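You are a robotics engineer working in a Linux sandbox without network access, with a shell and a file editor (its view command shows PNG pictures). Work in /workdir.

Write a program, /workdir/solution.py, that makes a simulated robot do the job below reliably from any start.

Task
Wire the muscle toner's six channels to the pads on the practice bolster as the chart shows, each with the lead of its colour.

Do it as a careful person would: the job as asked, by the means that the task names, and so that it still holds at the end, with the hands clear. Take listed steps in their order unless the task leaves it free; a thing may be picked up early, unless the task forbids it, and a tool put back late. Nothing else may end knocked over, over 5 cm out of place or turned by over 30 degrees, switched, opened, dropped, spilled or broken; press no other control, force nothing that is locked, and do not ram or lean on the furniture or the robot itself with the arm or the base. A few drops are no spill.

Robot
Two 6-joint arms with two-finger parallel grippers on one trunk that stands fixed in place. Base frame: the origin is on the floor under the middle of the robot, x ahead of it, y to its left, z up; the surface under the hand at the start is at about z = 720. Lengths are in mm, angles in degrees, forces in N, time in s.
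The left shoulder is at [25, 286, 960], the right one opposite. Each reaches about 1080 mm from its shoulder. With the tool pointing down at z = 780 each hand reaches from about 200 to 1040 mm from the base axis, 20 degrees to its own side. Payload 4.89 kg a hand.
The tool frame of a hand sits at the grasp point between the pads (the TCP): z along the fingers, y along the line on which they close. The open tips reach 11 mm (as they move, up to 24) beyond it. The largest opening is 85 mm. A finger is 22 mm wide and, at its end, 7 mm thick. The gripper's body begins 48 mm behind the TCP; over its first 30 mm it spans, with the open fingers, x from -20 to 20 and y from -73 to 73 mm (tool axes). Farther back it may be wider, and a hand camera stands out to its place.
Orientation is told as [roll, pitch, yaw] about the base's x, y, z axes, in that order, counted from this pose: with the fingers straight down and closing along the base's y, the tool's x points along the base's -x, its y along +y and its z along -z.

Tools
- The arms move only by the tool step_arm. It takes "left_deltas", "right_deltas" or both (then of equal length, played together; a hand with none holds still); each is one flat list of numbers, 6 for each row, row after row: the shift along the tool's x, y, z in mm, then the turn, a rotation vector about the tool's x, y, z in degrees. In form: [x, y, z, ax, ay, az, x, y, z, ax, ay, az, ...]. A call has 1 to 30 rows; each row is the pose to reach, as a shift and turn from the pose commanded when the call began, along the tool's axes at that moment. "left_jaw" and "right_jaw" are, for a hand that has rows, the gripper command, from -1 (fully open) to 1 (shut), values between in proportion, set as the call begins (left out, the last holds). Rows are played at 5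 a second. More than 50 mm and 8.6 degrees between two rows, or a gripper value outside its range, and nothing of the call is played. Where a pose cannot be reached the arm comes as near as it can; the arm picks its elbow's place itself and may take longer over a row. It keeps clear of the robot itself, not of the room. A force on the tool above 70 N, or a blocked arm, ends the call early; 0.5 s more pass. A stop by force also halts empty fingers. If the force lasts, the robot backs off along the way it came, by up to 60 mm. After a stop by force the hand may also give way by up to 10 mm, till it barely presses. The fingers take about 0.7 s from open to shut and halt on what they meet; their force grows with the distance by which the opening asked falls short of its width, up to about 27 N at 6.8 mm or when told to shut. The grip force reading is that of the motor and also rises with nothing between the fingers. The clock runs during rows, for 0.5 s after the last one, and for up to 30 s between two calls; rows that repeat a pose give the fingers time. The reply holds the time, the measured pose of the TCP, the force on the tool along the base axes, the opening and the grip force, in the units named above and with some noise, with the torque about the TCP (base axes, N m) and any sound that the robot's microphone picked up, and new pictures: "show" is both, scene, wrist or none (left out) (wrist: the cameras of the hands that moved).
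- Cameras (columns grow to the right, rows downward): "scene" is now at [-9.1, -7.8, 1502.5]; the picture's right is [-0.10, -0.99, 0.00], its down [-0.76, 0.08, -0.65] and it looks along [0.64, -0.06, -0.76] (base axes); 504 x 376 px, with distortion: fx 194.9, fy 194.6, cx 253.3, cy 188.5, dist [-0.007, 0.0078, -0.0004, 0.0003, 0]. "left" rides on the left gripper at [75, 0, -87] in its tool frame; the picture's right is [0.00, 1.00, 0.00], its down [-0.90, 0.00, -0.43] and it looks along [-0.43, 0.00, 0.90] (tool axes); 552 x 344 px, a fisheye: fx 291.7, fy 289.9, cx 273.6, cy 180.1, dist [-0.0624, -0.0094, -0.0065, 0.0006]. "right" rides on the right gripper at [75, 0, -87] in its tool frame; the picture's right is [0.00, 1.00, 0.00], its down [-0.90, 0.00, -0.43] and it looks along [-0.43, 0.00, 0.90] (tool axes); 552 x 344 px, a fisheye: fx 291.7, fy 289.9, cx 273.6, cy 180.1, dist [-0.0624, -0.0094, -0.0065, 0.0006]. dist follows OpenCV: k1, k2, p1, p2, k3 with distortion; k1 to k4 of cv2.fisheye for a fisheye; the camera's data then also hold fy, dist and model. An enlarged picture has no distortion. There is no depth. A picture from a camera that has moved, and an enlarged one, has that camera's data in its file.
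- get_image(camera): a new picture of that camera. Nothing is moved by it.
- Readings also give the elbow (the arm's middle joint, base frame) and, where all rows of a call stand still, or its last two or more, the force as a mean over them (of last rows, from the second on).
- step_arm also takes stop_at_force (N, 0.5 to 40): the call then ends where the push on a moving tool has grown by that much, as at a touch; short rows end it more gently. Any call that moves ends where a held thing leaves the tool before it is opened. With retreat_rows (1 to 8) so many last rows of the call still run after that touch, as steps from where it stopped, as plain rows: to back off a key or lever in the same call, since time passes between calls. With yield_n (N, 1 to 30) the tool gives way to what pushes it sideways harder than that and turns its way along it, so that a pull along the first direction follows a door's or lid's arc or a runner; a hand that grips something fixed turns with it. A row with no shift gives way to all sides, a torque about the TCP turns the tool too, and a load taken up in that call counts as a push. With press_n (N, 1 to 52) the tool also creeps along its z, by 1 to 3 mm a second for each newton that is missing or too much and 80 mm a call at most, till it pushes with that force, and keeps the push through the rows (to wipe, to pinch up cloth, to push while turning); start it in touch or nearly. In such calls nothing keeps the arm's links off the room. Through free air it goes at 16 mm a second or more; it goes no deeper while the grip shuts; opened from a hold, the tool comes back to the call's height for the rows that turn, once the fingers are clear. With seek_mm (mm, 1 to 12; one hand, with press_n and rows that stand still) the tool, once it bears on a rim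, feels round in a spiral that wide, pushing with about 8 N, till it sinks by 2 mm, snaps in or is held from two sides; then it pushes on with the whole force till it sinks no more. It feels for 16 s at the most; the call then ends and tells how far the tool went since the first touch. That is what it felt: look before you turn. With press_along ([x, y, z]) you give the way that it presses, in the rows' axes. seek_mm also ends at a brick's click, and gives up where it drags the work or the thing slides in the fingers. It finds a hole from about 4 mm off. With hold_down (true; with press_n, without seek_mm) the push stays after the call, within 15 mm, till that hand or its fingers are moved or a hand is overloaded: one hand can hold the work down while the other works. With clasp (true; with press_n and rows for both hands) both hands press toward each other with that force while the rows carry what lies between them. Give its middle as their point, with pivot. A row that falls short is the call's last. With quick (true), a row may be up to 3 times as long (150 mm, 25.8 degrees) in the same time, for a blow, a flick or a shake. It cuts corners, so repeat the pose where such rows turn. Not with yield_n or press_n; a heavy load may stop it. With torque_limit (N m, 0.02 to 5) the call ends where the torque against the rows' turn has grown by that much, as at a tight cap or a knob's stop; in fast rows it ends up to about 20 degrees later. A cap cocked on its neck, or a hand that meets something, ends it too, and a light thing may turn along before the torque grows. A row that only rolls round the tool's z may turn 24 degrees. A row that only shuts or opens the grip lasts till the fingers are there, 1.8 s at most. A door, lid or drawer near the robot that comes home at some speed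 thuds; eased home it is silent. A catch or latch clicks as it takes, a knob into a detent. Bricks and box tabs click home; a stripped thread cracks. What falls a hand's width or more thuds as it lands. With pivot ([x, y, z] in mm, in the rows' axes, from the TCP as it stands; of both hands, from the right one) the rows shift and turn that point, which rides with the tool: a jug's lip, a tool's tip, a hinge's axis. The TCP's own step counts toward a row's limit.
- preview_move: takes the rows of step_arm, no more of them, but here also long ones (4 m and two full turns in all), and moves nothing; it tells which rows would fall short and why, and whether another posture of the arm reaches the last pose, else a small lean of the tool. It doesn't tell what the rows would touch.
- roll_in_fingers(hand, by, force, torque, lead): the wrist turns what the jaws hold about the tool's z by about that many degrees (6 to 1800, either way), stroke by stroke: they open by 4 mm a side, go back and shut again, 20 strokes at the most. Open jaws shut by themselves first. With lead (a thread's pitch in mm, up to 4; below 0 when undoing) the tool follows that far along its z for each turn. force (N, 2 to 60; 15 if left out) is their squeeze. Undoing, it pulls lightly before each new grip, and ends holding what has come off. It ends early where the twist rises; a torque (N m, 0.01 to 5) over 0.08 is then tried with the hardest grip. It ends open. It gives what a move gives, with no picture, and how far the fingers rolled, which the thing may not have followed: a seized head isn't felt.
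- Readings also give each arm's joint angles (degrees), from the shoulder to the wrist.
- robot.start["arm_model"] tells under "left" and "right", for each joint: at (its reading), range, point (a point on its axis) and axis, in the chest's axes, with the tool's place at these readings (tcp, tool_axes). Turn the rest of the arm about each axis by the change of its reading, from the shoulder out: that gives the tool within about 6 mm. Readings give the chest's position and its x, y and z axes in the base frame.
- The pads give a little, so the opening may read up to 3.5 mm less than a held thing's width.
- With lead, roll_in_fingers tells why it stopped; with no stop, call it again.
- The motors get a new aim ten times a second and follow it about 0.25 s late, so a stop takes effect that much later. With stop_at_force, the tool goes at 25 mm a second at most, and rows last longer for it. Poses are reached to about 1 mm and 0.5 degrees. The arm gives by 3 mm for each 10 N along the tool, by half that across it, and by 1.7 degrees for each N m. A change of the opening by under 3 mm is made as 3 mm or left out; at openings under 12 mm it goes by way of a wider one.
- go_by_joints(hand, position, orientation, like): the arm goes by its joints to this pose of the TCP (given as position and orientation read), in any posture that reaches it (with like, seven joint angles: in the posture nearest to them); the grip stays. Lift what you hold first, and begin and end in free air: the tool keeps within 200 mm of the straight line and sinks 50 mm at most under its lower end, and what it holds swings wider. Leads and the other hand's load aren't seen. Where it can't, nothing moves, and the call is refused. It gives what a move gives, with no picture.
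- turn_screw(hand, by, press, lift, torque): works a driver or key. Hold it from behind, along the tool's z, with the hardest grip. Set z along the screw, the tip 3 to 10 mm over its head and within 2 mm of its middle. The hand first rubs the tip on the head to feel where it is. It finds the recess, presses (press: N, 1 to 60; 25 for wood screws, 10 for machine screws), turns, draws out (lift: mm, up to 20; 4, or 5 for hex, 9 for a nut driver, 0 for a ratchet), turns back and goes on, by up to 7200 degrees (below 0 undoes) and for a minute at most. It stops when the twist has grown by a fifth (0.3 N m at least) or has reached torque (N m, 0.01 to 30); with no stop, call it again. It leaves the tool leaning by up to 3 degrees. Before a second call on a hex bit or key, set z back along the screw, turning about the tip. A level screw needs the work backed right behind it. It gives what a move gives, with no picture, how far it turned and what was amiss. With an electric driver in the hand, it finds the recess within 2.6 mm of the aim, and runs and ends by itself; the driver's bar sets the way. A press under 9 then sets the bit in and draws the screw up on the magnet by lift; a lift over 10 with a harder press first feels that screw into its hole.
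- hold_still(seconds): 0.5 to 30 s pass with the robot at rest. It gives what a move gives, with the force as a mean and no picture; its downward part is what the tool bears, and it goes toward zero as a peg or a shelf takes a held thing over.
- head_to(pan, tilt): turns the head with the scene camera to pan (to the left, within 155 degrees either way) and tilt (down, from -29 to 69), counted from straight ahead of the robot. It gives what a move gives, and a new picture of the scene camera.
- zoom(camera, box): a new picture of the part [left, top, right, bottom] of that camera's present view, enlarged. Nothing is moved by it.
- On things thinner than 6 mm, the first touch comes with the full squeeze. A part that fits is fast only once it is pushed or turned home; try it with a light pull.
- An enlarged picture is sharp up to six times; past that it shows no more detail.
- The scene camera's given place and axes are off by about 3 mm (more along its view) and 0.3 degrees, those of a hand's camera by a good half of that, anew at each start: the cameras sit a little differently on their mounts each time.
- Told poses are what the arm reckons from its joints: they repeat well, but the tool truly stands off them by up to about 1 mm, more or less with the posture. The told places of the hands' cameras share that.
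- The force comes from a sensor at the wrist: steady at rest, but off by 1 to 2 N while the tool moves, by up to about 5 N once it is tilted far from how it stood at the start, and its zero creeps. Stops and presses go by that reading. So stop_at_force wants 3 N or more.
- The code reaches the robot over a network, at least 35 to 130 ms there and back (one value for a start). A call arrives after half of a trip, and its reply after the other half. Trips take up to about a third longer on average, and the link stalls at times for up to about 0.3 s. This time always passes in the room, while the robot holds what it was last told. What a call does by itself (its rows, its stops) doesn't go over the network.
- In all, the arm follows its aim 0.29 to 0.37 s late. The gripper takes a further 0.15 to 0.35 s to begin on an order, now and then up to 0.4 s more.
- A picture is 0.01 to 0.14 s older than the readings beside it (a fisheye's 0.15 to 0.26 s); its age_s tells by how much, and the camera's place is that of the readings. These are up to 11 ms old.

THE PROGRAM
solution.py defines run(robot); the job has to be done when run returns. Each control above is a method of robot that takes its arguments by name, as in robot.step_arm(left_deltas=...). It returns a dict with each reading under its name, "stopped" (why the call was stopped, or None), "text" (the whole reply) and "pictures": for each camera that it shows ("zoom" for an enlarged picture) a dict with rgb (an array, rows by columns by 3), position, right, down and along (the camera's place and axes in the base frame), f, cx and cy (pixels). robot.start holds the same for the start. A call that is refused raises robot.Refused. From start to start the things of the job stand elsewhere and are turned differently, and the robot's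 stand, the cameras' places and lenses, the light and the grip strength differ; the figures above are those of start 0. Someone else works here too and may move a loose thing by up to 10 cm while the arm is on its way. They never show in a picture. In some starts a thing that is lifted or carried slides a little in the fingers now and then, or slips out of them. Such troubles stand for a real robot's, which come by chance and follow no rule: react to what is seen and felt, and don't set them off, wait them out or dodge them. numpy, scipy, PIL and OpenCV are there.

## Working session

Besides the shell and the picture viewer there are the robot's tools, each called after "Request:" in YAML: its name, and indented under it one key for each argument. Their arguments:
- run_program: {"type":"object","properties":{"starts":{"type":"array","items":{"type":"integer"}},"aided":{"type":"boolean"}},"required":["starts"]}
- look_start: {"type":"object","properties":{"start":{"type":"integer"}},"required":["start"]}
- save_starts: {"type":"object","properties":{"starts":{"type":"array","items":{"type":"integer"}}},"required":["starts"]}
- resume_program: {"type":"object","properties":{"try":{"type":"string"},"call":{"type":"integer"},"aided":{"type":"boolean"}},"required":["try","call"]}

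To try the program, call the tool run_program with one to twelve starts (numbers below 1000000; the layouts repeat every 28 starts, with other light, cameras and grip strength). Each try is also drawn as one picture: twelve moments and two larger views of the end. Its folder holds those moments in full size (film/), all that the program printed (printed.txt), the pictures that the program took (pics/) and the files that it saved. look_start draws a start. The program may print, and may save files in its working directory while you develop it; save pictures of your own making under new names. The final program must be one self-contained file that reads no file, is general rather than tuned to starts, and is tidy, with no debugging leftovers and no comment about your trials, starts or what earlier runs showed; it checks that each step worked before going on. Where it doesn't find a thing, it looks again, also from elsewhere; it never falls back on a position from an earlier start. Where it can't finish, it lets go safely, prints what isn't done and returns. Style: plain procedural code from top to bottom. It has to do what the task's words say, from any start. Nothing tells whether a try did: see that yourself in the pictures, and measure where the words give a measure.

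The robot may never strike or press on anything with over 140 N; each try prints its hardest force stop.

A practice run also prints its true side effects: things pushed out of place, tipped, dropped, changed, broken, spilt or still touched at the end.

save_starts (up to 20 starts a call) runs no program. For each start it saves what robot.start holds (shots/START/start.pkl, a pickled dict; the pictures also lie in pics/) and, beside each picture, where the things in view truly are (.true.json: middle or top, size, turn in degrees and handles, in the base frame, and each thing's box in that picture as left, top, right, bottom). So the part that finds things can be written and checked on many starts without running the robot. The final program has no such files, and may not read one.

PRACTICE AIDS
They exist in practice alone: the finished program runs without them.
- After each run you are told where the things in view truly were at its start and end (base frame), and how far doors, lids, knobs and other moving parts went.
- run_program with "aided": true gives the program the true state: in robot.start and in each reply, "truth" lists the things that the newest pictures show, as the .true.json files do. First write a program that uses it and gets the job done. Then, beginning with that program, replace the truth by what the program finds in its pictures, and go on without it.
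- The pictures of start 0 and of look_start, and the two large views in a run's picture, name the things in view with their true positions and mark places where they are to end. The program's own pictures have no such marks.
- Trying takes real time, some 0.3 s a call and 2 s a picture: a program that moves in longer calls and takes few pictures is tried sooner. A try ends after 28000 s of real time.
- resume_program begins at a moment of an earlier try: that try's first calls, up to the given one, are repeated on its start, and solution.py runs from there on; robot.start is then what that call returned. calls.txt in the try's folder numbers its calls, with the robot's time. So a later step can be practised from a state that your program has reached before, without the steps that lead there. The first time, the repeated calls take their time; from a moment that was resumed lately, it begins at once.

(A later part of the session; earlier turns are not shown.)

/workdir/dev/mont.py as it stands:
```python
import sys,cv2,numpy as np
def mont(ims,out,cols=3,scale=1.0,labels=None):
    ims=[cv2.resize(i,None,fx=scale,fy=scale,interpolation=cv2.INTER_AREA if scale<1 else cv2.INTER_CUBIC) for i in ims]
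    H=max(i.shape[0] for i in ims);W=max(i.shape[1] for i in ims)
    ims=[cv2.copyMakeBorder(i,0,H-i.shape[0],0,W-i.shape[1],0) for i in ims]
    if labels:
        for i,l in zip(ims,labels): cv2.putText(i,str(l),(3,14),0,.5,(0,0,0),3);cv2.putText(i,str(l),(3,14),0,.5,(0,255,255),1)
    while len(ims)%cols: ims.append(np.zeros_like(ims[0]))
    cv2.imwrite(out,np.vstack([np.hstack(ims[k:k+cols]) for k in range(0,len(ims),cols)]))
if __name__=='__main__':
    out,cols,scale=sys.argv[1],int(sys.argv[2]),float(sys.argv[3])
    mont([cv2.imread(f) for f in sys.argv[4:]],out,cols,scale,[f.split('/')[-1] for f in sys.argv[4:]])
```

```bash
cd /workdir && cat dev/src/f_pick.py
```

```text
# ---------------------------------------------------------------- picking up and carrying plugs

def grasp_stance(plug, along=-5.0):
    """The stance in which the fingertips stand on the table on either side of a plug, leant away from a near device."""
    tips = plug.place + along * unit(plug.heading) - RADIUS * UP
    leant = [tool_axes(plug.heading, lean * unit(plug.heading)) for lean in (0, 15, -15)]
    return max(((tips - FINGERTIP * axes[:, 2], axes) for axes in leant), key=lambda stance: min(hand_room(*stance), 0))


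def outlook(thing, ahead=15.0):
    """The stance from which a hand's camera looks down on a plug or a stretch of cord."""
    position, axes = grasp_stance(thing, ahead)
    return position + 65 * UP, axes


def hand_room(position, axes):
    return (room_round(position + HAND_SHAPE[:, :3] @ axes.T) - HAND_SHAPE[:, 3]).min()


def can_take(hand, plug):
    position, axes = grasp_stance(plug)
    return (min(hand_room(position, axes), hand_room(*outlook(plug))) > 0
            and reaches(hand, position, axes, 15) and reaches(hand, position + 70 * UP, axes, 10))


def clutter(pic, masks, plug, along=-5.0):
    """The share of the table under the two fingers that is taken up by cords."""
    leads = sum(masks.values())
    middle = plug.place + along * unit(plug.heading) - 3 * UP
    prints = [grid(middle + side * 13 * unit(plug.heading + 90), unit(plug.heading), unit(plug.heading + 90), 24, 7, 1.0)
              for side in (-1, 1)]
    return sample(pic, leads, np.vstack(prints)).mean()


def look_from_above(hand, over, axes):
    """Bring the hand down to an outlook; returns its camera's picture and the leads' masks in that."""
    if length((stance_of(hand)[0] - over)[:2]) > 80 and reaches(hand, over + 50 * UP, axes, 5):
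        travel({hand: (over + 50 * UP, axes)}, rest=0, jaws={hand: 21})
    travel({hand: (over, axes)}, rest=2, jaws={hand: 21})
    pic = picture(hand)
    return pic, lead_masks(pic)


def look_closely(hand, plug):
    """Find a plug again with the hand's camera; also tells where along it to grip."""
    for _ in range(4):
        pic, masks = look_from_above(hand, *outlook(plug))
        plugs = loose_plugs(pic, masks, plug.colour, plug.place, 300, 0.7)
        note("close", plug.colour, *[np.r_[p.place[:2], p.heading, p.score * 10] for p in plugs])  #D
        if not plugs:
            break
        seen = max(plugs, key=lambda other: other.score - length(other.place - plug.place) / 120)
        if length(seen.place - plug.place) < 35 and abs(wrap(seen.heading - plug.heading)) < 30:
            note("clutter", [100 * clutter(pic, masks, seen, along) for along in (-11, -8, -5, -2, 1)])  #D
            return seen, min((-5, -2, -8, 1, -11), key=lambda along: clutter(pic, masks, seen, along) + abs(along + 5) / 400)
        plug = seen
        if not can_take(hand, plug):
            break
    raise Trouble(f"the {plug.colour} plug is not where it was")


def search(colour):
    """Look for a plug that the head's camera has missed, with the left hand's camera from several places."""
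    for spot in ((110, -120), (110, 180), (330, 150), (250, 430)):
        position, axes = to_base(job.mat.pose, (*spot, 240)), tool_axes(job.mat.pose[2])
        if reaches("left", position, axes) and hand_room(position, axes) > 30:
            travel({"left": (position, axes)}, rest=2)
            pic = picture("left")
            plugs = loose_plugs(pic, lead_masks(pic), colour, position, 500, 1.0)
            note("SEARCH", colour, *[np.r_[p.place[:2], p.heading, p.score * 10] for p in plugs])  #D
            if plugs:
                return plugs[0]
    return None


def pinch(hand, thing, along, thickness):
    """Take a plug or a cord as deep between the fingers as the table and the cords on it allow."""
    low, axes = grasp_stance(thing, along)
    touch = min(3.5 + 2 * job.failures[thing.colour], 9)
    travel({hand: (low + 20 * UP, axes)}, step=25)
    move({hand: (low + 5.5 * UP, axes)}, step=5, rest=0, stop_at_force=touch)
    set_jaws(hand, 16)
    shift(hand, (low[2] - 6 - stance_of(hand)[0][2]) * UP, rows=4, rest=0, stop_at_force=touch)
    raised = stance_of(hand)[0][2] - low[2]
    shift(hand, 1.5 * UP, rest=0)
    set_jaws(hand, 0)
    position, axes = stance_of(hand)
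    lying = thing.place + max(np.clip(raised, -2, 2), raised - 2) * UP
    offset = axes.T @ (lying - position) * (1, 0, 1)
    note("PICK", hand, thing.colour, "along", along, "raised", raised, "width", opening(hand), "offset", offset)  #D
    if opening(hand) < thickness:
        raise Trouble(f"the {thing.colour} lead did not come between the fingers")
    job.held[hand] = SimpleNamespace(colour=thing.colour, heading=thing.heading, offset=offset, thickness=thickness)
    carry(hand, (position + 30 * UP, axes), step=15, rest=0, stop_at_force=SNAG)


def pick(hand, plug):
    """Take a plug by its barrel; False if the grip has caught a cord as well."""
    pinch(hand, *look_closely(hand, plug), 10)
    return opening(hand) < 13.5


def carry(hand, stance, step=35.0, **options):
    """Move a hand that holds a lead, and make sure that it still holds it; if it is stopped, go back a little."""
    start = stance_of(hand)[0]
    free = move({hand: stance}, step=step, **options)
    if not free:
        back = start - stance_of(hand)[0]
        shift(hand, back * 20 / max(length(back), 20), rows=2, rest=3)
    check_grip(hand)
    if not free or length(stance_of(hand)[0] - stance[0]) > 15:
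        raise Trouble(f"the {hand} hand was held up on its way")


def check_grip(hand):
    grip = job.held[hand]
    if opening(hand) < 0.8 * grip.thickness:
        job.held[hand] = None
        raise Trouble(f"the {grip.colour} lead has slipped out of the fingers")


def plug_place(hand):
    position, axes = stance_of(hand)
    return position + axes @ job.held[hand].offset


def holding(hand, place, heading, toward=None, tilt=0.0):
    """The stance that puts the held plug at a place, the fingers leant toward a heading as far as the reach demands."""
    if toward is None:
        toward = heading_of(place - job.arms[hand].point[0])
    for lean in range(0, 81, 5):
        axes = tool_axes(heading, lean * unit(toward - 90)) @ Rotation.from_euler("y", -tilt, degrees=True).as_matrix()
        if reaches(hand, place - axes @ job.held[hand].offset, axes):
            return place - axes @ job.held[hand].offset, axes
    raise Trouble(f"the {hand} hand cannot reach a place")


def put_down(hand, spot, heading):
    """Lay the held plug on the table at a spot and leave it there."""
    here = plug_place(hand)
    height = 45 + 90 * (room_round(np.linspace(here, spot + 45 * UP, 30)).min() < 60)
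    if here[2] < TABLE + height - 20:
        shift(hand, (TABLE + height - here[2]) * UP, rows=5, rest=0, stop_at_force=SNAG)
    carry(hand, holding(hand, spot + height * UP, heading), rest=0, stop_at_force=SNAG)
    carry(hand, holding(hand, spot + 22 * UP, heading))
    shift(hand, -20 * UP, rows=4, rest=0, stop_at_force=3.5)
    let_go(hand)


def let_go(hand):
    set_jaws(hand, 24)
    job.held[hand] = None
    shift(hand, -85 * stance_of(hand)[1][:, 2], rows=4, rest=0)


def pin_spot(pic, masks, other, middle, size):
    """Where a fingertip bears on another lead's cord alone, outside the held lead's loop; None if there is no such place."""
    points = grid(np.r_[middle[:2], TABLE + 3], (1, 0, 0), (0, 1, 0), size + 200, size + 200, 1.5)
    tops = {name: sample(pic, core_of(mask), points) for name, mask in masks.items()}
    clear = distance_from(loop_of(tops[job.held["left"].colour] > 0.3, 100, 1.5), 1.5)
    level = distance_from(cv2.blur(sum(tops.values()), (7, 7)) > 0.7, 1.5)
    away = length((points - plug_place("left"))[..., :2])
    fit = ((tops[other] > 0.9) & (cv2.blur(tops[other], (17, 17)) > 0.09) & (clear > 13) & (level > 10) & (away > 170)
           & (length(points - middle) < size / 2) & (room_to_edge(points) > 5))
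    worth = away + 10 * np.minimum(clear, 24) + 6 * np.minimum(level, 20)
    for place in points[fit][np.argsort(-worth[fit])][::5]:
        spot = SimpleNamespace(place=place + 3 * UP, heading=job.mat.pose[2] + 90)
        stances = (place + FINGERTIP * UP, tool_axes(spot.heading)), outlook(spot, 40)
        if all(hand_room(*stance) > 12 and reaches("right", *stance, 12) for stance in stances):
            return spot
    return None


def pin_neighbour():
    """Keep the lead that is most entangled with the held one on the table, with the right fingertips on its cord."""
    shared = overlaps()[job.held["left"].colour]
    other = max(shared, key=shared.get)
    aim = shared[other] > 40 and pin_spot(job.view, job.masks, other, plug_place("left"), 1100)
    note("PIN", other, *[f"{k}:{v}" for k, v in shared.items() if v], to_device(job.bolster, aim.place) if aim else None)  #D
    if aim:
        position, axes = stance_of("left")
        if position[1] < CLEAR_OF_RIGHT_ARM:
            carry("left", (np.array([position[0], CLEAR_OF_RIGHT_ARM, position[2] + 20]), axes), rest=0, stop_at_force=SNAG)
        pic, masks = look_from_above("right", *outlook(aim, 40))
        spot = pin_spot(pic, masks, other, aim.place, 110)
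        note("PIN at", (spot.place - aim.place) if spot else None)  #D
        if spot and not hold_down((spot.place + (FINGERTIP - 3) * UP, tool_axes(spot.heading)), PINNING_FORCE, 0):
            shift("right", -3 * UP)


def hoist():
    """Draw the held lead up clear of the others, well inside the table's edge and wide of the right elbow."""
    heading = job.held["left"].heading
    here = plug_place("left") * (1, 1, 0) + TABLE * UP
    here += max(to_device(job.mat, here)[1] - TABLE_RIGHT + 150, 0) * unit(job.mat.pose[2] + 90)
    away = (here - job.now["right_elbow"] - (0, 135, 0)) * (1, 1, 0)
    here += max(255 / length(away) - 1, 0) * away
    for height, turned in ((120, heading), (450, heading), (LEAD_LENGTH + 10, job.toner.pose[2] + 90)):
        carry("left", holding("left", here + height * UP, turned), rest=0, stop_at_force=SNAG)
        shot(height)  #D


def trail(colour, lane):
    """Lower the hoisted lead onto a lane that far before the bolster, drawing it out toward its socket in the toner."""
    heading, socket = job.toner.pose[2] + 90, seat(job.toner, colour, 70)
    far = to_device(job.bolster, socket - (LEAD_LENGTH + 30) * unit(heading))[1]
    spot = clear_spot(to_base(job.bolster.pose, (-lane, min(far, 370), 0)), colour)
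    note("lay", colour, "spot", to_device(job.bolster, spot))  #D
    along = unit(heading_of(socket - spot))
    carry("left", holding("left", spot + 50 * along + (LEAD_LENGTH - 10) * UP, heading), stop_at_force=SNAG)
    shot("over")  #D
    park("right")
    carry("left", holding("left", spot + 60 * along + (LEAD_LENGTH - 42) * UP, heading), step=1.5, rest=0)
    carry("left", holding("left", spot + 200 * along + (LEAD_LENGTH - 100) * UP, heading), step=15, rest=0)
    carry("left", holding("left", socket + 90 * UP, heading), step=30, rest=0)


def shot(tag): pass  #D
def draw_out(colour, plug):
    """Pinch a lead's cord near an end whose plug cannot be taken or seen, and lift that end over to a clear spot."""
    anchors = [seat(device, colour) for device in seated_in(colour)]
    holds = [hold for hold in find_cord(job.view, job.masks, colour, to_base(job.mat.pose, (300, 60, 0)), 1300)
             if can_take("left", hold) and room_round(hold.place) > 45 and room_to_edge(hold.place) > 10
             and (plug is None or length(hold.place - plug.place) < 220)]
    if not holds:
        raise Trouble(f"the {colour} lead is not seen where it can be taken")
    holds.sort(key=lambda hold: abs(length(hold.place - plug.place) - 80) if plug
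               else -sum(length(hold.place - anchor) for anchor in anchors))
    aim = holds[job.failures[colour] // 2 % min(len(holds), 3)]
    holds = [hold for hold in find_cord(*look_from_above("left", *outlook(aim)), colour, aim.place, 150)
             if abs(np.cos(np.radians(hold.heading - aim.heading))) > 0.75 and can_take("left", hold)]
    if not holds:
        raise Trouble(f"the {colour} cord is not where it was")
    hold = min(holds, key=lambda hold: length(hold.place - aim.place))
    hold.heading = aim.heading + wrap(2 * (hold.heading - aim.heading)) / 2
    pinch("left", hold, 0, 0.8)
    end = min(length(hold.place - plug.place) + 20, 200) if plug else 200
    tether = max([LEAD_LENGTH - 150 - 1.5 * end] + [length(hold.place - anchor) for anchor in anchors])
    spot = clear_spot(to_base(job.bolster.pose, (-80, 230, 0)), colour, tether)
    ways = unit(heading_of(seat(job.toner, colour) - spot) + np.array([0, 30, -30, 60, -60, 90, -90]))
    goal = max(spot + 0.7 * end * ways, key=lambda place: min(room_round(place), room_to_edge(place) + 30, 50))
    note("DRAWOUT", colour, "end", end, "tether", tether, "hold", to_device(job.bolster, hold.place), "spot", to_device(job.bolster, spot))  #D
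    aloft = max(end + 30, 120) * UP
    for place in (hold.place + 40 * ways[0] + aloft, spot + 0.2 * (goal - spot) + aloft, goal + 55 * UP):
        carry("left", holding("left", place, hold.heading), rest=0, stop_at_force=SNAG - 2)
    let_go("left")
```

```bash
cd /workdir && cat dev/src/a_head.py dev/src/e_look.py
```

```text
"""Wire the muscle toner's six channels to the bolster's pads as the chart shows.

Lengths are in mm, angles in degrees, forces in N. A heading is an angle about the vertical from the base's x.
"""
from types import SimpleNamespace

import cv2
import numpy as np
from scipy.optimize import linear_sum_assignment
from scipy.spatial.transform import Rotation

TABLE = 720.0
UP = np.array([0.0, 0.0, 1.0])
DOWN = np.diag([-1.0, 1.0, -1.0])
HANDS = ("left", "right")
JOINTS = [0, 1, 3, 4, 5, 6]

# A plug lies along its heading: cone, barrel, pin. Its place is the middle of the barrel.
RADIUS, BARREL, TIP = 6.0, 14.0, 26.0
LEAD_LENGTH = 660.0

LEADS = {"red": (185, 61, 47), "blue": (68, 108, 170), "yellow": (215, 177, 52),
         "green": (88, 155, 84), "purple": (140, 94, 162), "orange": (215, 120, 45)}
GLARING_YELLOW = (238, 226, 122)
WOOD = (195, 152, 110)
# What else is seen: wood, grey and skin tones anywhere, the mat away from bare wood, the panel on the toner.
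BACKGROUNDS = [WOOD, (115, 82, 50), (200, 198, 192), (205, 150, 115)]
MAT_TONES = [(175, 200, 165), (95, 112, 80)]
PANEL = (50, 72, 85)

WORK_MIDDLE = np.array([780.0, 50.0, TABLE])
PARKING = {"left": ([430.0, 440.0, 980.0], -45), "right": ([400.0, -560.0, 980.0], -160)}
# The left hand leaves the right arm room to work as long as its y is above this.
CLEAR_OF_RIGHT_ARM = -240.0
# The table's front and right edges in the mat's frame, and how far back a hand keeps clear of the counter behind it.
TABLE_FRONT, TABLE_RIGHT, TABLE_BACK = -25.0, 595.0, 700.0

HOLDING_FORCE, PUSHING_FORCE, PINNING_FORCE = 50.0, 45.0, 12.0
# A pull that tells of a caught cord.
SNAG = 6.0
ATTEMPTS = 12

# The nearly shut fingers end this far beyond the TCP.
FINGERTIP = 24.0
FINGERS_IN_VIEW = np.array([(222, 200), (328, 200), (338, 258), (390, 264), (525, 344), (25, 344), (160, 264), (212, 258)])
# Balls (x, y, z, radius in the tool's frame) that wrap a hand.
HAND_SHAPE = np.array([(0, side * y, z, r) for side in (-1, 1) for y, z, r in ((10, 12, 11), (18, -15, 16), (42, -55, 22))]
                      + [(0, 0, -90, 45), (0, 0, -150, 45), (0, 0, -230, 60), (75, 0, -95, 32)], float)
NLEADS = 6  #D
LOG = open("log.txt", "w")  #D
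CALLS = [0]  #D

job = SimpleNamespace()


class Trouble(Exception):
    """A step has not worked."""


def note(*parts):  #D
    print("%.0f#%d" % (job.now.get("time", 0), CALLS[0]), *[np.round(np.asarray(p, float), 2 if np.ndim(p) == 0 else 1).tolist() if not isinstance(p, (str, dict, type(None))) else p for p in parts], file=LOG, flush=True)  #D
def extra():  #D
    return " | ".join(l[:110] for l in job.now["text"].split("\n") if l and not l.startswith(("left_", "right_", "chest", "head", "time", "left joints", "right joints", "stops so far")))  #D
def snapshot():  #D
    import pickle  #D
    CALLS[0] += 1  #D
    with open("state.pkl", "ab") as f:  #D
        pickle.dump((CALLS[0], {k: (v.pose if hasattr(v, "edges") else v) for k, v in vars(job).items() if k in ("toner", "bolster", "chart", "mat", "wiring", "held", "seated", "started", "snapped")}), f)  #D
def unit(heading):
    angle = np.radians(heading)
    return np.stack([np.cos(angle), np.sin(angle), np.zeros_like(angle)], -1)


def heading_of(vector):
    return np.degrees(np.arctan2(vector[1], vector[0]))


def wrap(angle):
    return (angle + 180.0) % 360.0 - 180.0


def length(vector):
    return np.linalg.norm(vector, axis=-1)


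# ---------------------------------------------------------------- looking round

def park(*hands):
    """Take empty hands up and out of the head camera's view of the table."""
    for hand in hands:
        position, axes = stance_of(hand)
        if position[2] < TABLE + 130:
            shift(hand, -100 * axes[:, 2], rows=3, rest=0)
    goals = {hand: (np.array(PARKING[hand][0]), tool_axes(PARKING[hand][1])) for hand in hands}
    goals = {hand: goal for hand, goal in goals.items() if length(goal[0] - stance_of(hand)[0]) > 10}
    if goals:
        travel(goals, rest=0)


def locate(device, view, whole):
    """Find a device anywhere in the picture of the whole table, then closely; returns the close picture."""
    rough, _ = fit_device(whole, device.look(whole), device, np.r_[WORK_MIDDLE[:2], 0], (420, 550, 90), 11)
    middle = to_base(rough, device.edges[:, :3].mean(0))
    close = enlarged("scene", view, box_round(middle, 230 if device is job.chart else 190))
    device.pose, score = fit_device(close, device.look(close), device, rough, (70, 70, 12), 5)
    note("locate", device.name, rough, device.pose, score)  #D
    if score < 0.25:
        raise Trouble(f"the {device.name} is not in sight")
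    return close


def survey():
    """Find the toner, the bolster, the chart and the mat, and read which lead goes where."""
    for pan, tilt in ((0, 50), (15, 42), (-15, 42)):
        view = call("head_to", pan=pan, tilt=tilt)["pictures"]["scene"]
        whole = enlarged("scene", view, np.vstack([box_round(WORK_MIDDLE + z * UP, 520) for z in (0, 100)]))
        try:
            locate(job.toner, view, whole)
            pads = locate(job.bolster, view, whole)
            job.wiring = job.wiring or read_chart(locate(job.chart, view, whole), job.chart, pads, job.bolster)
        except Trouble:
            continue
        guess = np.r_[to_base(job.bolster.pose, (-160, -135, 0))[:2], job.bolster.pose[2]]
        job.mat.pose, score = fit_device(whole, greenness(whole), job.mat, guess, (150, 150, 20), 8)
        note("mat", job.mat.pose, score, job.wiring)  #D
        if job.wiring and score > 0.12:
            return
    raise Trouble("the toner, the bolster, the chart and the mat could not all be made out")


def to_device(device, points):
    away = points - to_base(device.pose, np.zeros(3))
    return np.stack([away @ unit(device.pose[2]), away @ unit(device.pose[2] - 90), away[..., 2]], -1)


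def from_box(points, low, high):
    return length(np.maximum(np.maximum(low - points, points - high), 0))


def room_to_chart(points):
    board = to_device(job.chart, points) @ np.array([[0.866, 0, -0.5], on_chart(1, 0), on_chart(0, 1)]).T
    return from_box(board, (-3, -210, 0), (3, 210, 300))


def room_round(points):
    """Distance from each point to the nearest of the toner, the bolster and the chart's board."""
    toner, bolster = to_device(job.toner, points), to_device(job.bolster, points)
    return np.min([from_box(toner, (0, -139, 0), (149, 139, 92)), room_to_chart(points),
                   from_box(bolster, (-16, -157, 0), (72, 157, 42)), from_box(bolster, (0, -133, 0), (56, 133, 69))], 0)


def room_to_edge(points):
    """How far each point lies inside the table's edges."""
    local = to_device(job.mat, points)
    return np.min([local[..., 0] - TABLE_FRONT, TABLE_BACK - local[..., 0], TABLE_RIGHT - abs(local[..., 1])], 0)


def hole_of(device, colour):
    return device.holes[job.wiring[colour][device is job.bolster]]


def seat(device, colour, back=0.0, up=0.0):
    """The place of a lead's plug when it is home in a device, or that far before and above it."""
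    return to_base(device.pose, hole_of(device, colour) + (-BARREL - back, 0, up))


def seated_in(colour):
    return [device for device in (job.toner, job.bolster) if (colour, device.name) in job.seated]


def lead_masks(pic):
    """The colour masks without what is no lead: the room, the chart's print, things behind the toner, broad patches."""
    def patch(device, middle, down, width, height):
        return outline(pic, to_base(device.pose, grid(np.asarray(middle), (0, 1, 0), down, width, height, 20)))

    masks = colour_masks(pic)
    other = (~patch(job.mat, (330, -20, 0), (1, 0, 0), 1400, 860) | patch(job.toner, (300, -265, 50), (1, 0, 0), 800, 600)
             | patch(job.chart, on_chart(0, 125), on_chart(0, 1), 360, 220))
    broad = np.ones((int(22 * pixels_per_mm(pic)),) * 2)
    for mask in masks.values():
        mask[other | (cv2.dilate(cv2.morphologyEx(mask, cv2.MORPH_OPEN, broad), broad) > 0)] = 0
    return masks


def loose_plugs(pic, masks, colour, middle, size, step):
    """A lead's plugs that lie on the table, best first."""
    plugs = []
    for plug in find_plugs(pic, masks[colour], middle, size, step):
        sight = np.asarray(pic["position"]) - plug.place
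        line = plug.place + np.arange(0, 300, 4)[:, None] * sight / sight[2]
        seated = any(length(line - seat(device, colour)).min() < 22 for device in seated_in(colour))
        if plug.score > 0.5 and not seated and room_round(line).min() > 0 and room_to_edge(plug.place) > -10:
            plug.colour = colour
            plugs.append(plug)
    return plugs


def table_picture():
    """One large picture of the work, put together from enlarged parts of the head camera's view."""
    view = picture("scene")
    parts = [((300, 60, 0), 700), ((110, -260, 0), 250), ((110, 90, 0), 250), ((120, 440, 0), 240), ((480, 450, 0), 290)]
    tiles = [enlarged("scene", view, box_round(to_base(job.mat.pose, middle), half)) for middle, half in parts]
    pic = {key: tiles[0][key] for key in ("position", "right", "down", "along")}
    scale = 1100 / tiles[0]["f"]
    height, width = (scale * np.array(tiles[0]["rgb"].shape[:2])).astype(int)
    pic.update(f=1100.0, cx=scale * tiles[0]["cx"], cy=scale * tiles[0]["cy"], rgb=np.zeros((height, width, 3), np.uint8))
    for tile in tiles:
        ratio = pic["f"] / tile["f"]
        warp = np.array([[ratio, 0, pic["cx"] - ratio * tile["cx"]], [0, ratio, pic["cy"] - ratio * tile["cy"]]])
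        part = cv2.warpAffine(tile["rgb"], warp, (width, height), borderMode=cv2.BORDER_REPLICATE)
        inside = cv2.warpAffine(np.ones(tile["rgb"].shape[:2], np.uint8), warp, (width, height), flags=cv2.INTER_NEAREST) > 0
        gain = 1.0 if tile is tiles[0] else np.median(pic["rgb"][inside][::9] / (part[inside][::9] + 0.01), 0)
        pic["rgb"][inside] = np.clip(part[inside] * gain, 0, 255)
    return pic


def fit_again(pic, device, hidden, reach=110):
    """Find a device near its last place in a picture, of which some pixels are hidden; False if it is not there."""
    image = device.look(pic)
    image[hidden > 0] = np.nan
    pose, score = fit_device(pic, image, device, device.pose, (reach, reach, 12), 5)
    note("fit", device.name, pose, "by", pose - device.pose, "score", score)  #D
    if score > 0.15:
        device.pose = pose
    return score > 0.15


def seat_shows(device, colour):
    """How much of a plug's barrel is seen at its seat."""
    barrel = grid(seat(device, colour, 2), unit(device.pose[2]), unit(device.pose[2] + 90), 20, 8, 1.0)
    return sample(job.view, job.masks[colour], barrel).mean()


def look_over_table():
    """Bring the places of the devices, the leads and the loose plugs up to date."""
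    job.view = pic = table_picture()
    leads = cv2.dilate(sum(lead_masks(pic).values()), None)
    if not all([fit_again(pic, device, leads) for device in (job.toner, job.bolster, job.chart)]):
        survey()
        job.view = pic = table_picture()
    job.masks = lead_masks(pic)
    note("seats", [10 * seat_shows(getattr(job, name), colour) for colour, name in job.seated])  #D
    job.seated = {(colour, name) for colour, name in job.seated if seat_shows(getattr(job, name), colour) > 0.1}
    middle = to_base(job.mat.pose, (300, 60, 0))
    job.plugs = [plug for colour in LEADS
                 for plug in loose_plugs(pic, job.masks, colour, middle, 1300, 1.2)[:2 - len(seated_in(colour))]]
    keep_view()  #D


def pieces(colour):
    """The pieces into which a lead's picture is cut by the cords that lie across it."""
    others = cv2.dilate(sum(core_of(mask) for name, mask in job.masks.items() if name != colour), None, iterations=2)
    _, labels = cv2.connectedComponents(cv2.dilate(job.masks[colour].astype(np.uint8), np.ones((2, 2))))
    sizes = np.bincount(labels.ravel(), (core_of(job.masks[colour]) * (others == 0)).ravel())
    return [np.float32(labels == i) for i in np.flatnonzero(sizes > 40)]


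def overlaps():
    """For each loose lead, the areas that its loop shares with those of the other loose leads."""
    points = grid(to_base(job.mat.pose, (350, 300, 2)), (1, 0, 0), (0, 1, 0), 1000, 1000, 2.0)
    loops = {}
    for colour in LEADS:
        cord = sample(job.view, sum(pieces(colour), 0 * job.masks[colour]), points) > 0.3
        loops[colour] = loop_of(cord, 160, 2.0) & (not seated_in(colour))
    return {colour: {other: 4 * (loops[colour] & loops[other]).sum() for other in LEADS if other != colour} for colour in LEADS}


def keep_view():  #D
    import pickle  #D
    im = job.view["rgb"][:, :, ::-1]  #D
    with open("view_%03d.pkl" % CALLS[0], "wb") as f:  #D
        pickle.dump((dict(job.view, rgb=cv2.imencode(".png", im)[1]), [d.pose for d in (job.toner, job.bolster, job.chart, job.mat)], job.wiring, job.seated, [vars(p) for p in job.plugs]), f)  #D
def clear_spot(near, colour, tether=LEAD_LENGTH - 80):
    """A spot near a point where the left hand can take a plug that lies clear of other leads, devices and edges."""
    heading = job.mat.pose[2]
    points = grid(to_base(job.mat.pose, (130, 100, 0)), unit(heading - 90), unit(heading), 1000, 300, 2.0)
    others = sample(job.view, sum(mask for name, mask in job.masks.items() if name != colour), points)
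    room = distance_from(cv2.blur(others, (3, 3)) > 0.3, 2.0)
    worth = (np.minimum(room, 55) + 2 * np.minimum(room_round(points), 85) + 2 * np.minimum(room_to_edge(points), 75)
             - length((points - near)[..., :2]) / 4
             - 2 * np.maximum(length((points - job.arms["left"].point[0])[..., :2]) - 840, 0))
    worth -= 300 * (to_device(job.bolster, points)[..., :2] * (1, -1) > (-30, -220)).all(-1)
    for device in seated_in(colour):
        worth -= 3 * np.maximum(length(points - seat(device, colour)) - tether, 0)
    return points.reshape(-1, 3)[worth.argmax()]
```

```bash
cd /workdir && cat dev/t_c24.py; cat dev/t_order.py; cat dev/replay.py; cat dev/lg.sh; cat dev/expv.sh; ls; ls tries 2>/dev/null | tail -50
```

```text
exec(open('/workdir/dev/lib.py').read())
setup(1)
for v in ('012','037','143'):
    p=loadview(f'/workdir/runs/053_start24/view_{v}.pkl'); job.masks=lead_masks(p); print(v); print(next_lead()[0]); print({c:{k:int(x) for k,x in o.items() if x} for c,o in overlaps().items()})
exec(open('dev/lib.py').read())
import io
seen=set()
for r in sorted(glob.glob('runs/0[34]*_start*'),reverse=True):
    s=int(r.split('start')[1]); v=sorted(glob.glob(r+'/view_0[0-4]*.pkl'))
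    if s in seen or not v: continue
    seen.add(s); setup(s); pic=loadview(v[0]); job.masks=lead_masks(pic); LOG=io.StringIO()
    O=overlaps(); order=[]
    for _ in range(6):
        c,p=next_lead(); left=[o for o in LEADS if job.failures[o]<ATTEMPTS and o!=c]
        order.append('%s(d%.0f p%d u%d%s)'%(c,difficulty(p),len(pieces(c)),urgency(c),''.join(' %s%d'%(o[0],O[c][o]) for o in left if O[c][o]>40))); job.failures[c]=ATTEMPTS
        job.masks[c]=job.masks[c]*0
    print(s,*order,flush=True)
# rebuild the head-camera views of a try made by the final build
exec(open('/workdir/dev/lib.py').read())
import os
setup(1)
for run in sys.argv[1:]:
    d=f'/workdir/runs/{run}'; os.chdir(d)
    L=[l.split() for l in open('calls.txt')]
    P=[int(l[0]) for l in L if l[3] in('zoom','get_image','head_to')]
    F=[f for f in sorted(glob.glob('pics/*.png'),key=lambda f:int(f.split('/')[-1].split('_')[0])) if not f.split('/')[-1].startswith('000')]
    assert len(P)==len(F)
    kinds=[f.split('_')[1][0] for f in F]; K=[0]
    def call(tool,**a):
        p=loadpic(F[K[0]]); CALLS[0]=P[K[0]]; K[0]+=1
        return {'pictures':{'scene':p,'zoom':p}}
    def note(*a): pass
    job.wiring=None; job.seated=set(); survey()
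    for i in range(K[0],len(F)):
        if ''.join(kinds[i:i+6])=='szzzzz':
            K[0]=i; job.seated={(c,n) for c in LEADS for n in('toner','bolster')}
            real=seat_shows
            def seat_shows(dv,c,real=real): return real(dv,c)-0.3
            look_over_table(); seat_shows=real
    print(run,len(job.seated),job.toner.pose.round(1),job.bolster.pose.round(1),job.chart.pose.round(1),job.mat.pose.round(1))
#!/bin/bash
# key lines of a try's log
for r in "$@"; do echo "== $r"; grep -v '  move\|  shift\|   push\|  plug \| fit \|locate\|likeness\| mat \|clutter\| close \| touch \| front \| hole \| seats \| lay \| refit ' /workdir/runs/$r/log.txt | sed 's/ the left tool went.*//; s/ offset.*//; s/^[0-9]*#//' | cut -c1-170; done
#!/bin/bash
# expv.sh FILE VIEWPKL CALL : experiment with the state of a saved view
cd /workdir; python - "$@" <<'P'
import sys,glob,pickle
f,v,c=sys.argv[1],sys.argv[2],int(sys.argv[3])
exec(open('dev/lib.py').read())
setup(0); loadview(v)
st=dict(toner=job.toner.pose,bolster=job.bolster.pose,chart=job.chart.pose,mat=job.mat.pose,wiring=job.wiring,seated=job.seated,arms=job.arms)
out=''.join(open(x).read() for x in sorted(glob.glob('dev/src/[a-z]_*.py')))+'\nSTATE=%r\nCALLNO=%d\n'%(pickle.dumps(st),c)+open('dev/exp_base.py').read()+open(f).read()
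open('solution.py','w').write(out)
P
dev
pics
runs
shots
solution.py
start0
v
```

```bash
cd /workdir && cat dev/lib.py; cat dev/exp_base.py; cat dev/e22.py; cat dev/tv.py; ls runs | tail -60; python dev/t_c24.py; cat log.txt | head -60
```

```text
import glob,pickle,re,sys
src=''.join(open(f).read() for f in sorted(glob.glob('/workdir/dev/src/[a-z]_*.py'))).replace('open("log.txt", "w")','sys.stdout')
exec(src)
class R: pass
def setup(s):
    r=R(); r.start=pickle.load(open(f'/workdir/shots/{s}/start.pkl','rb'))
    begin(r)
    D=pickle.load(open('/workdir/dev/devs.pkl','rb'))
    if s in D: job.toner.pose,job.bolster.pose,job.chart.pose=[np.array(p) for p in D[s][:3]]
ST=[1,2,3,4,5,6,7,8,9,12,16,17]
def loadpic(f):
    import json
    p=json.load(open(f.replace('.png','.json'))); p=p.get('camera',p) if isinstance(p.get('camera'),dict) else p
    p={k:(np.array(v) if isinstance(v,list) else v) for k,v in p.items()}
    p['rgb']=cv2.imread(f)[:,:,::-1].copy(); return p
def loadview(f):
    pic,poses,job.wiring,job.seated,plugs=pickle.load(open(f,'rb'))
    pic['rgb']=cv2.imdecode(pic['rgb'],1)[:,:,::-1].copy()
    for d,p in zip((job.toner,job.bolster,job.chart,job.mat),poses): d.pose=p
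    job.view=pic; job.plugs=[SimpleNamespace(**p) for p in plugs]; return pic
def topview(pic,img=None,mid=(280,80),size=(1150,800),step=1.5):
    h=job.mat.pose[2]; G=grid(to_base(job.mat.pose,(*mid,2)),unit(h-90),-unit(h),*size,step)
    return sample(pic,pic['rgb'] if img is None else img,G)[:,:,::-1].copy()
def maskimg(M):
    o=np.zeros(M['red'].shape+(3,),np.uint8)
    for c in LEADS: o[M[c]>0]=LEADS[c]
    return o
sys.path.insert(0,'/workdir/dev')
from mont import mont
def picat(run,callno):
    """file of the picture taken by a call (calls.txt number)"""
    L=[l.split() for l in open(f'/workdir/runs/{run}/calls.txt')]
    P=[int(l[0]) for l in L if l[3] in('zoom','get_image','head_to')]
    F=[f for f in sorted(glob.glob(f'/workdir/runs/{run}/pics/*.png'),key=lambda f:int(f.split('/')[-1].split('_')[0])) if not f.split('/')[-1].startswith('000')]
    assert len(P)==len(F),(len(P),len(F))
    return F[P.index(callno)]
def loglines(run,key):
    return [(int(l.split()[0].split('#')[1]),l.split()[1:]) for l in open(f'/workdir/runs/{run}/log.txt') if len(l.split())>1 and l.split()[1]==key]
def statesat(run):
    S={}
    with open(f'/workdir/runs/{run}/state.pkl','rb') as h:
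        while True:
            try: n,s=pickle.load(h); S[n]=s
            except EOFError: return S


def resume(robot, folder, callno):
    import pickle
    begin_ = dict(robot.start)
    job.robot, job.now = robot, robot.start
    job.toner, job.bolster, job.chart, job.mat = toner_model(), bolster_model(), chart_model(), mat_model()
    state = pickle.loads(STATE)
    for k, v in state.items():
        if k in ("toner", "bolster", "chart", "mat"):
            getattr(job, k).pose = v
        else:
            setattr(job, k, v)
    job.failures = dict.fromkeys(LEADS, 0); job.moved = None; job.snapped = getattr(job, "snapped", False); job.held = getattr(job, "held", dict.fromkeys(HANDS))
    CALLS[0] = callno
    call("hold_still", seconds=0.5)
def snap():
    v = picture("scene")
    enlarged("scene", v, np.vstack([box_round(to_base(job.mat.pose, (270, 440, z)), 300) for z in (0, 250)]))
def run(robot):
    resume(robot, "", CALLNO)
    p, ax = stance_of("left")
    job.held = {"left": SimpleNamespace(colour="orange", heading=heading_of(-ax[:, 0]), offset=np.array([-5., 0, 19]), thickness=10), "right": None}
    note("R", stance_of("right")[0], force_on("right"), "L", p)
    snap()
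    heading = job.held["left"].heading
    here = plug_place("left") * (1, 1, 0) + TABLE * UP
    out = to_base(job.bolster.pose, (-70, 260, 0))
    for place, turned in ((out + 100 * UP, heading), (out + 280 * UP, heading), (out + 450 * UP, heading), (out + (LEAD_LENGTH + 10) * UP, job.toner.pose[2] + 90)):
        carry("left", holding("left", place, turned), rest=0, stop_at_force=SNAG)
        snap()
    park("right")
    call("hold_still", seconds=3)
    snap()
exec(open('/workdir/dev/lib.py').read())
import os; MY,SY=(280,820) if os.environ.get("FULL") else (150,560)
setup(1); ims=[]; lab=[]
cols=int(sys.argv[1]); step=float(sys.argv[2])
for a in sys.argv[3:]:
    r,*sel=a.split(':')
    fs=sorted(glob.glob(f'/workdir/runs/{r}/view_*.pkl'),key=lambda f:int(f.split('_')[-1][:-4]))
    if sel: fs=[fs[int(i)] for i in sel[0].split(',')]
    for f in fs:
        p=loadview(f); im=topview(p,None,(MY,80),(1150,SY),step)
        for g in job.plugs:
            q=to_device(job.mat,g.place); cv2.circle(im,(int((q[1]-80+575)/step),int((MY+SY/2-q[0])/step)),int(30/step),(0,0,0),1)
        ims.append(im); lab.append(r+' '+f.split('_')[-1][:-4])
mont(ims,'/workdir/v/a.png',cols,1,lab)
040_start12
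040_start14
040_start16
040_start17
040_start19
040_start2
040_start7
041_start16
041_start17
042_start16
042_start17
042_start2
042_start8
043_start7
044_start16
044_start2
044_start7
045_start16
045_start7
046_start19
047_start19
048_start28
048_start35
048_start38
048_start44
048_start45
048_start47
049_start29
049_start31
049_start32
049_start33
049_start34
049_start36
049_start37
050_start32
051_start30
051_start39
051_start40
051_start41
051_start42
051_start43
051_start59
052_start46
052_start58
052_start68
052_start69
052_start70
052_start87
053_start20
053_start21
053_start22
053_start23
053_start24
054_start24
055_start24
056_start24
057_start24
058_start44
059_start46
060_start59
012
0#0   plug red [55.0, 262.0] 136.0 score 0.87 clutter 0.0 pieces 5.0 take [1.0, 1.0] cost 15.0 -1.02
0#0   plug red [114.0, 287.0] 132.0 score 0.62 clutter 0.05 pieces 5.0 take [1.0, 1.0] cost 15.0 2.08
0#0   plug blue [60.0, 358.0] 156.0 score 0.82 clutter 0.0 pieces 1.0 take [1.0, 1.0] cost 11.0 -0.73
0#0   plug blue [-5.0, 358.0] 156.0 score 0.81 clutter 0.0 pieces 1.0 take [1.0, 1.0] cost 11.0 -1.35
0#0   plug yellow [153.0, 215.0] 140.0 score 0.86 clutter 0.02 pieces 1.0 take [1.0, 1.0] cost 16.0 0.66
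0#0   plug yellow [91.0, 194.0] 140.0 score 0.85 clutter 0.0 pieces 1.0 take [1.0, 1.0] cost 16.0 -0.65
0#0   plug green [195.0, 425.0] 140.0 score 0.91 clutter 0.0 pieces 1.0 take [0.0, 1.0] cost 1.0 3.32
0#0   plug green [248.0, 427.0] 152.0 score 0.65 clutter 0.0 pieces 1.0 take [0.0, 1.0] cost 1.0 4.89
0#0   plug purple [77.0, 235.0] 136.0 score 0.87 clutter 0.0 pieces 2.0 take [1.0, 1.0] cost 42.0 -0.84
0#0   plug purple [136.0, 260.0] 136.0 score 0.83 clutter 0.2 pieces 2.0 take [1.0, 1.0] cost 42.0 5.89
0#0   plug orange [121.0, 327.0] 140.0 score 0.87 clutter 0.0 pieces 5.0 take [1.0, 1.0] cost 20.0 -0.34
0#0   plug orange [171.0, 352.0] 132.0 score 0.86 clutter 0.17 pieces 5.0 take [0.0, 1.0] cost 20.0 8.36
green
{'red': {'blue': 5928, 'purple': 1184}, 'blue': {'red': 5928, 'purple': 3372, 'orange': 6124}, 'yellow': {'purple': 144}, 'green': {'orange': 1036}, 'purple': {'red': 1184, 'blue': 3372, 'yellow': 144}, 'orange': {'blue': 6124, 'green': 1036}}
037
0#0   plug red [55.0, 262.0] 136.0 score 0.87 clutter 0.0 pieces 7.0 take [1.0, 1.0] cost 15.0 -1.02
0#0   plug red [114.0, 288.0] 132.0 score 0.62 clutter 0.05 pieces 7.0 take [1.0, 1.0] cost 15.0 2.07
0#0   plug blue [60.0, 359.0] 156.0 score 0.82 clutter 0.0 pieces 1.0 take [1.0, 1.0] cost 11.0 -0.75
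0#0   plug blue [-4.0, 357.0] 160.0 score 0.82 clutter 0.0 pieces 1.0 take [1.0, 1.0] cost 11.0 -1.36
0#0   plug yellow [91.0, 194.0] 140.0 score 0.86 clutter 0.0 pieces 1.0 take [1.0, 1.0] cost 16.0 -0.68
0#0   plug yellow [151.0, 215.0] 136.0 score 0.86 clutter 0.0 pieces 1.0 take [1.0, 1.0] cost 16.0 0.04
0#0   plug green [86.0, 381.0] 144.0 score 0.9 clutter 0.0 pieces 2.0 take [1.0, 1.0] cost 12.0 -0.78
0#0   plug green [238.0, 434.0] 144.0 score 0.86 clutter 0.0 pieces 2.0 take [0.0, 1.0] cost 12.0 3.95
0#0   plug purple [78.0, 235.0] 136.0 score 0.88 clutter 0.0 pieces 4.0 take [1.0, 1.0] cost 44.0 -0.85
0#0   plug purple [136.0, 260.0] 136.0 score 0.83 clutter 0.2 pieces 4.0 take [1.0, 1.0] cost 44.0 5.84
0#0   plug orange [121.0, 327.0] 140.0 score 0.87 clutter 0.0 pieces 5.0 take [1.0, 1.0] cost 20.0 -0.33
0#0   plug orange [171.0, 353.0] 132.0 score 0.86 clutter 0.3 pieces 5.0 take [0.0, 1.0] cost 20.0 12.24
blue
{'red': {'blue': 5908, 'green': 1496, 'purple': 1240}, 'blue': {'red': 5908, 'green': 440, 'purple': 3416, 'orange': 6116}, 'yellow': {'purple': 164}, 'green': {'red': 1496, 'blue': 440, 'purple': 636, 'orange': 6456}, 'purple': {'red': 1240, 'blue': 3416, 'yellow': 164, 'green': 636}, 'orange': {'blue': 6116, 'green': 6456}}
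143
0#0   plug red [56.0, 262.0] 136.0 score 0.86 clutter 0.0 pieces 5.0 take [1.0, 1.0] cost 15.0 -1.0
0#0   plug red [115.0, 287.0] 132.0 score 0.62 clutter 0.05 pieces 5.0 take [1.0, 1.0] cost 15.0 2.08
0#0   plug blue [60.0, 360.0] 152.0 score 0.83 clutter 0.0 pieces 1.0 take [1.0, 1.0] cost 11.0 -0.79
0#0   plug blue [-5.0, 357.0] 160.0 score 0.82 clutter 0.0 pieces 1.0 take [1.0, 1.0] cost 11.0 -1.38
0#0   plug yellow [92.0, 194.0] 140.0 score 0.86 clutter 0.0 pieces 1.0 take [1.0, 1.0] cost 16.0 -0.69
0#0   plug yellow [152.0, 215.0] 140.0 score 0.85 clutter 0.02 pieces 1.0 take [1.0, 1.0] cost 16.0 0.52
0#0   plug purple [80.0, 235.0] 132.0 score 0.86 clutter 0.0 pieces 2.0 take [1.0, 1.0] cost 42.0 -0.77
0#0   plug purple [137.0, 260.0] 136.0 score 0.83 clutter 0.2 pieces 2.0 take [1.0, 1.0] cost 42.0 5.95
0#0   plug orange [122.0, 336.0] 140.0 score 0.85 clutter 0.03 pieces 3.0 take [1.0, 1.0] cost 8.0 0.56
orange
{'red': {'blue': 5888, 'purple': 1220}, 'blue': {'red': 5888, 'purple': 3300, 'orange': 5296}, 'yellow': {'purple': 168}, 'green': {}, 'purple': {'red': 1220, 'blue': 3300, 'yellow': 168}, 'orange': {'blue': 5296}}cat: log.txt: No such file or directory
```

```bash
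cd /workdir && ls runs/053_start24/*.pkl; FULL=1 python dev/tv.py 2 1.3 053_start24:0,1,2,3
```

```text
runs/053_start24/view_012.pkl
runs/053_start24/view_037.pkl
runs/053_start24/view_100.pkl
runs/053_start24/view_143.pkl
runs/053_start24/view_205.pkl
runs/053_start24/view_250.pkl
runs/053_start24/view_307.pkl
runs/053_start24/view_351.pkl
runs/053_start24/view_417.pkl
runs/053_start24/view_461.pkl
runs/053_start24/view_514.pkl
runs/053_start24/view_555.pkl
runs/053_start24/view_568.pkl
runs/053_start24/view_581.pkl
runs/053_start24/view_594.pkl
runs/053_start24/view_607.pkl
runs/053_start24/view_620.pkl
runs/053_start24/view_633.pkl
runs/053_start24/view_646.pkl
runs/053_start24/view_659.pkl
runs/053_start24/view_672.pkl
runs/053_start24/view_685.pkl
runs/053_start24/view_698.pkl
runs/053_start24/view_711.pkl
```

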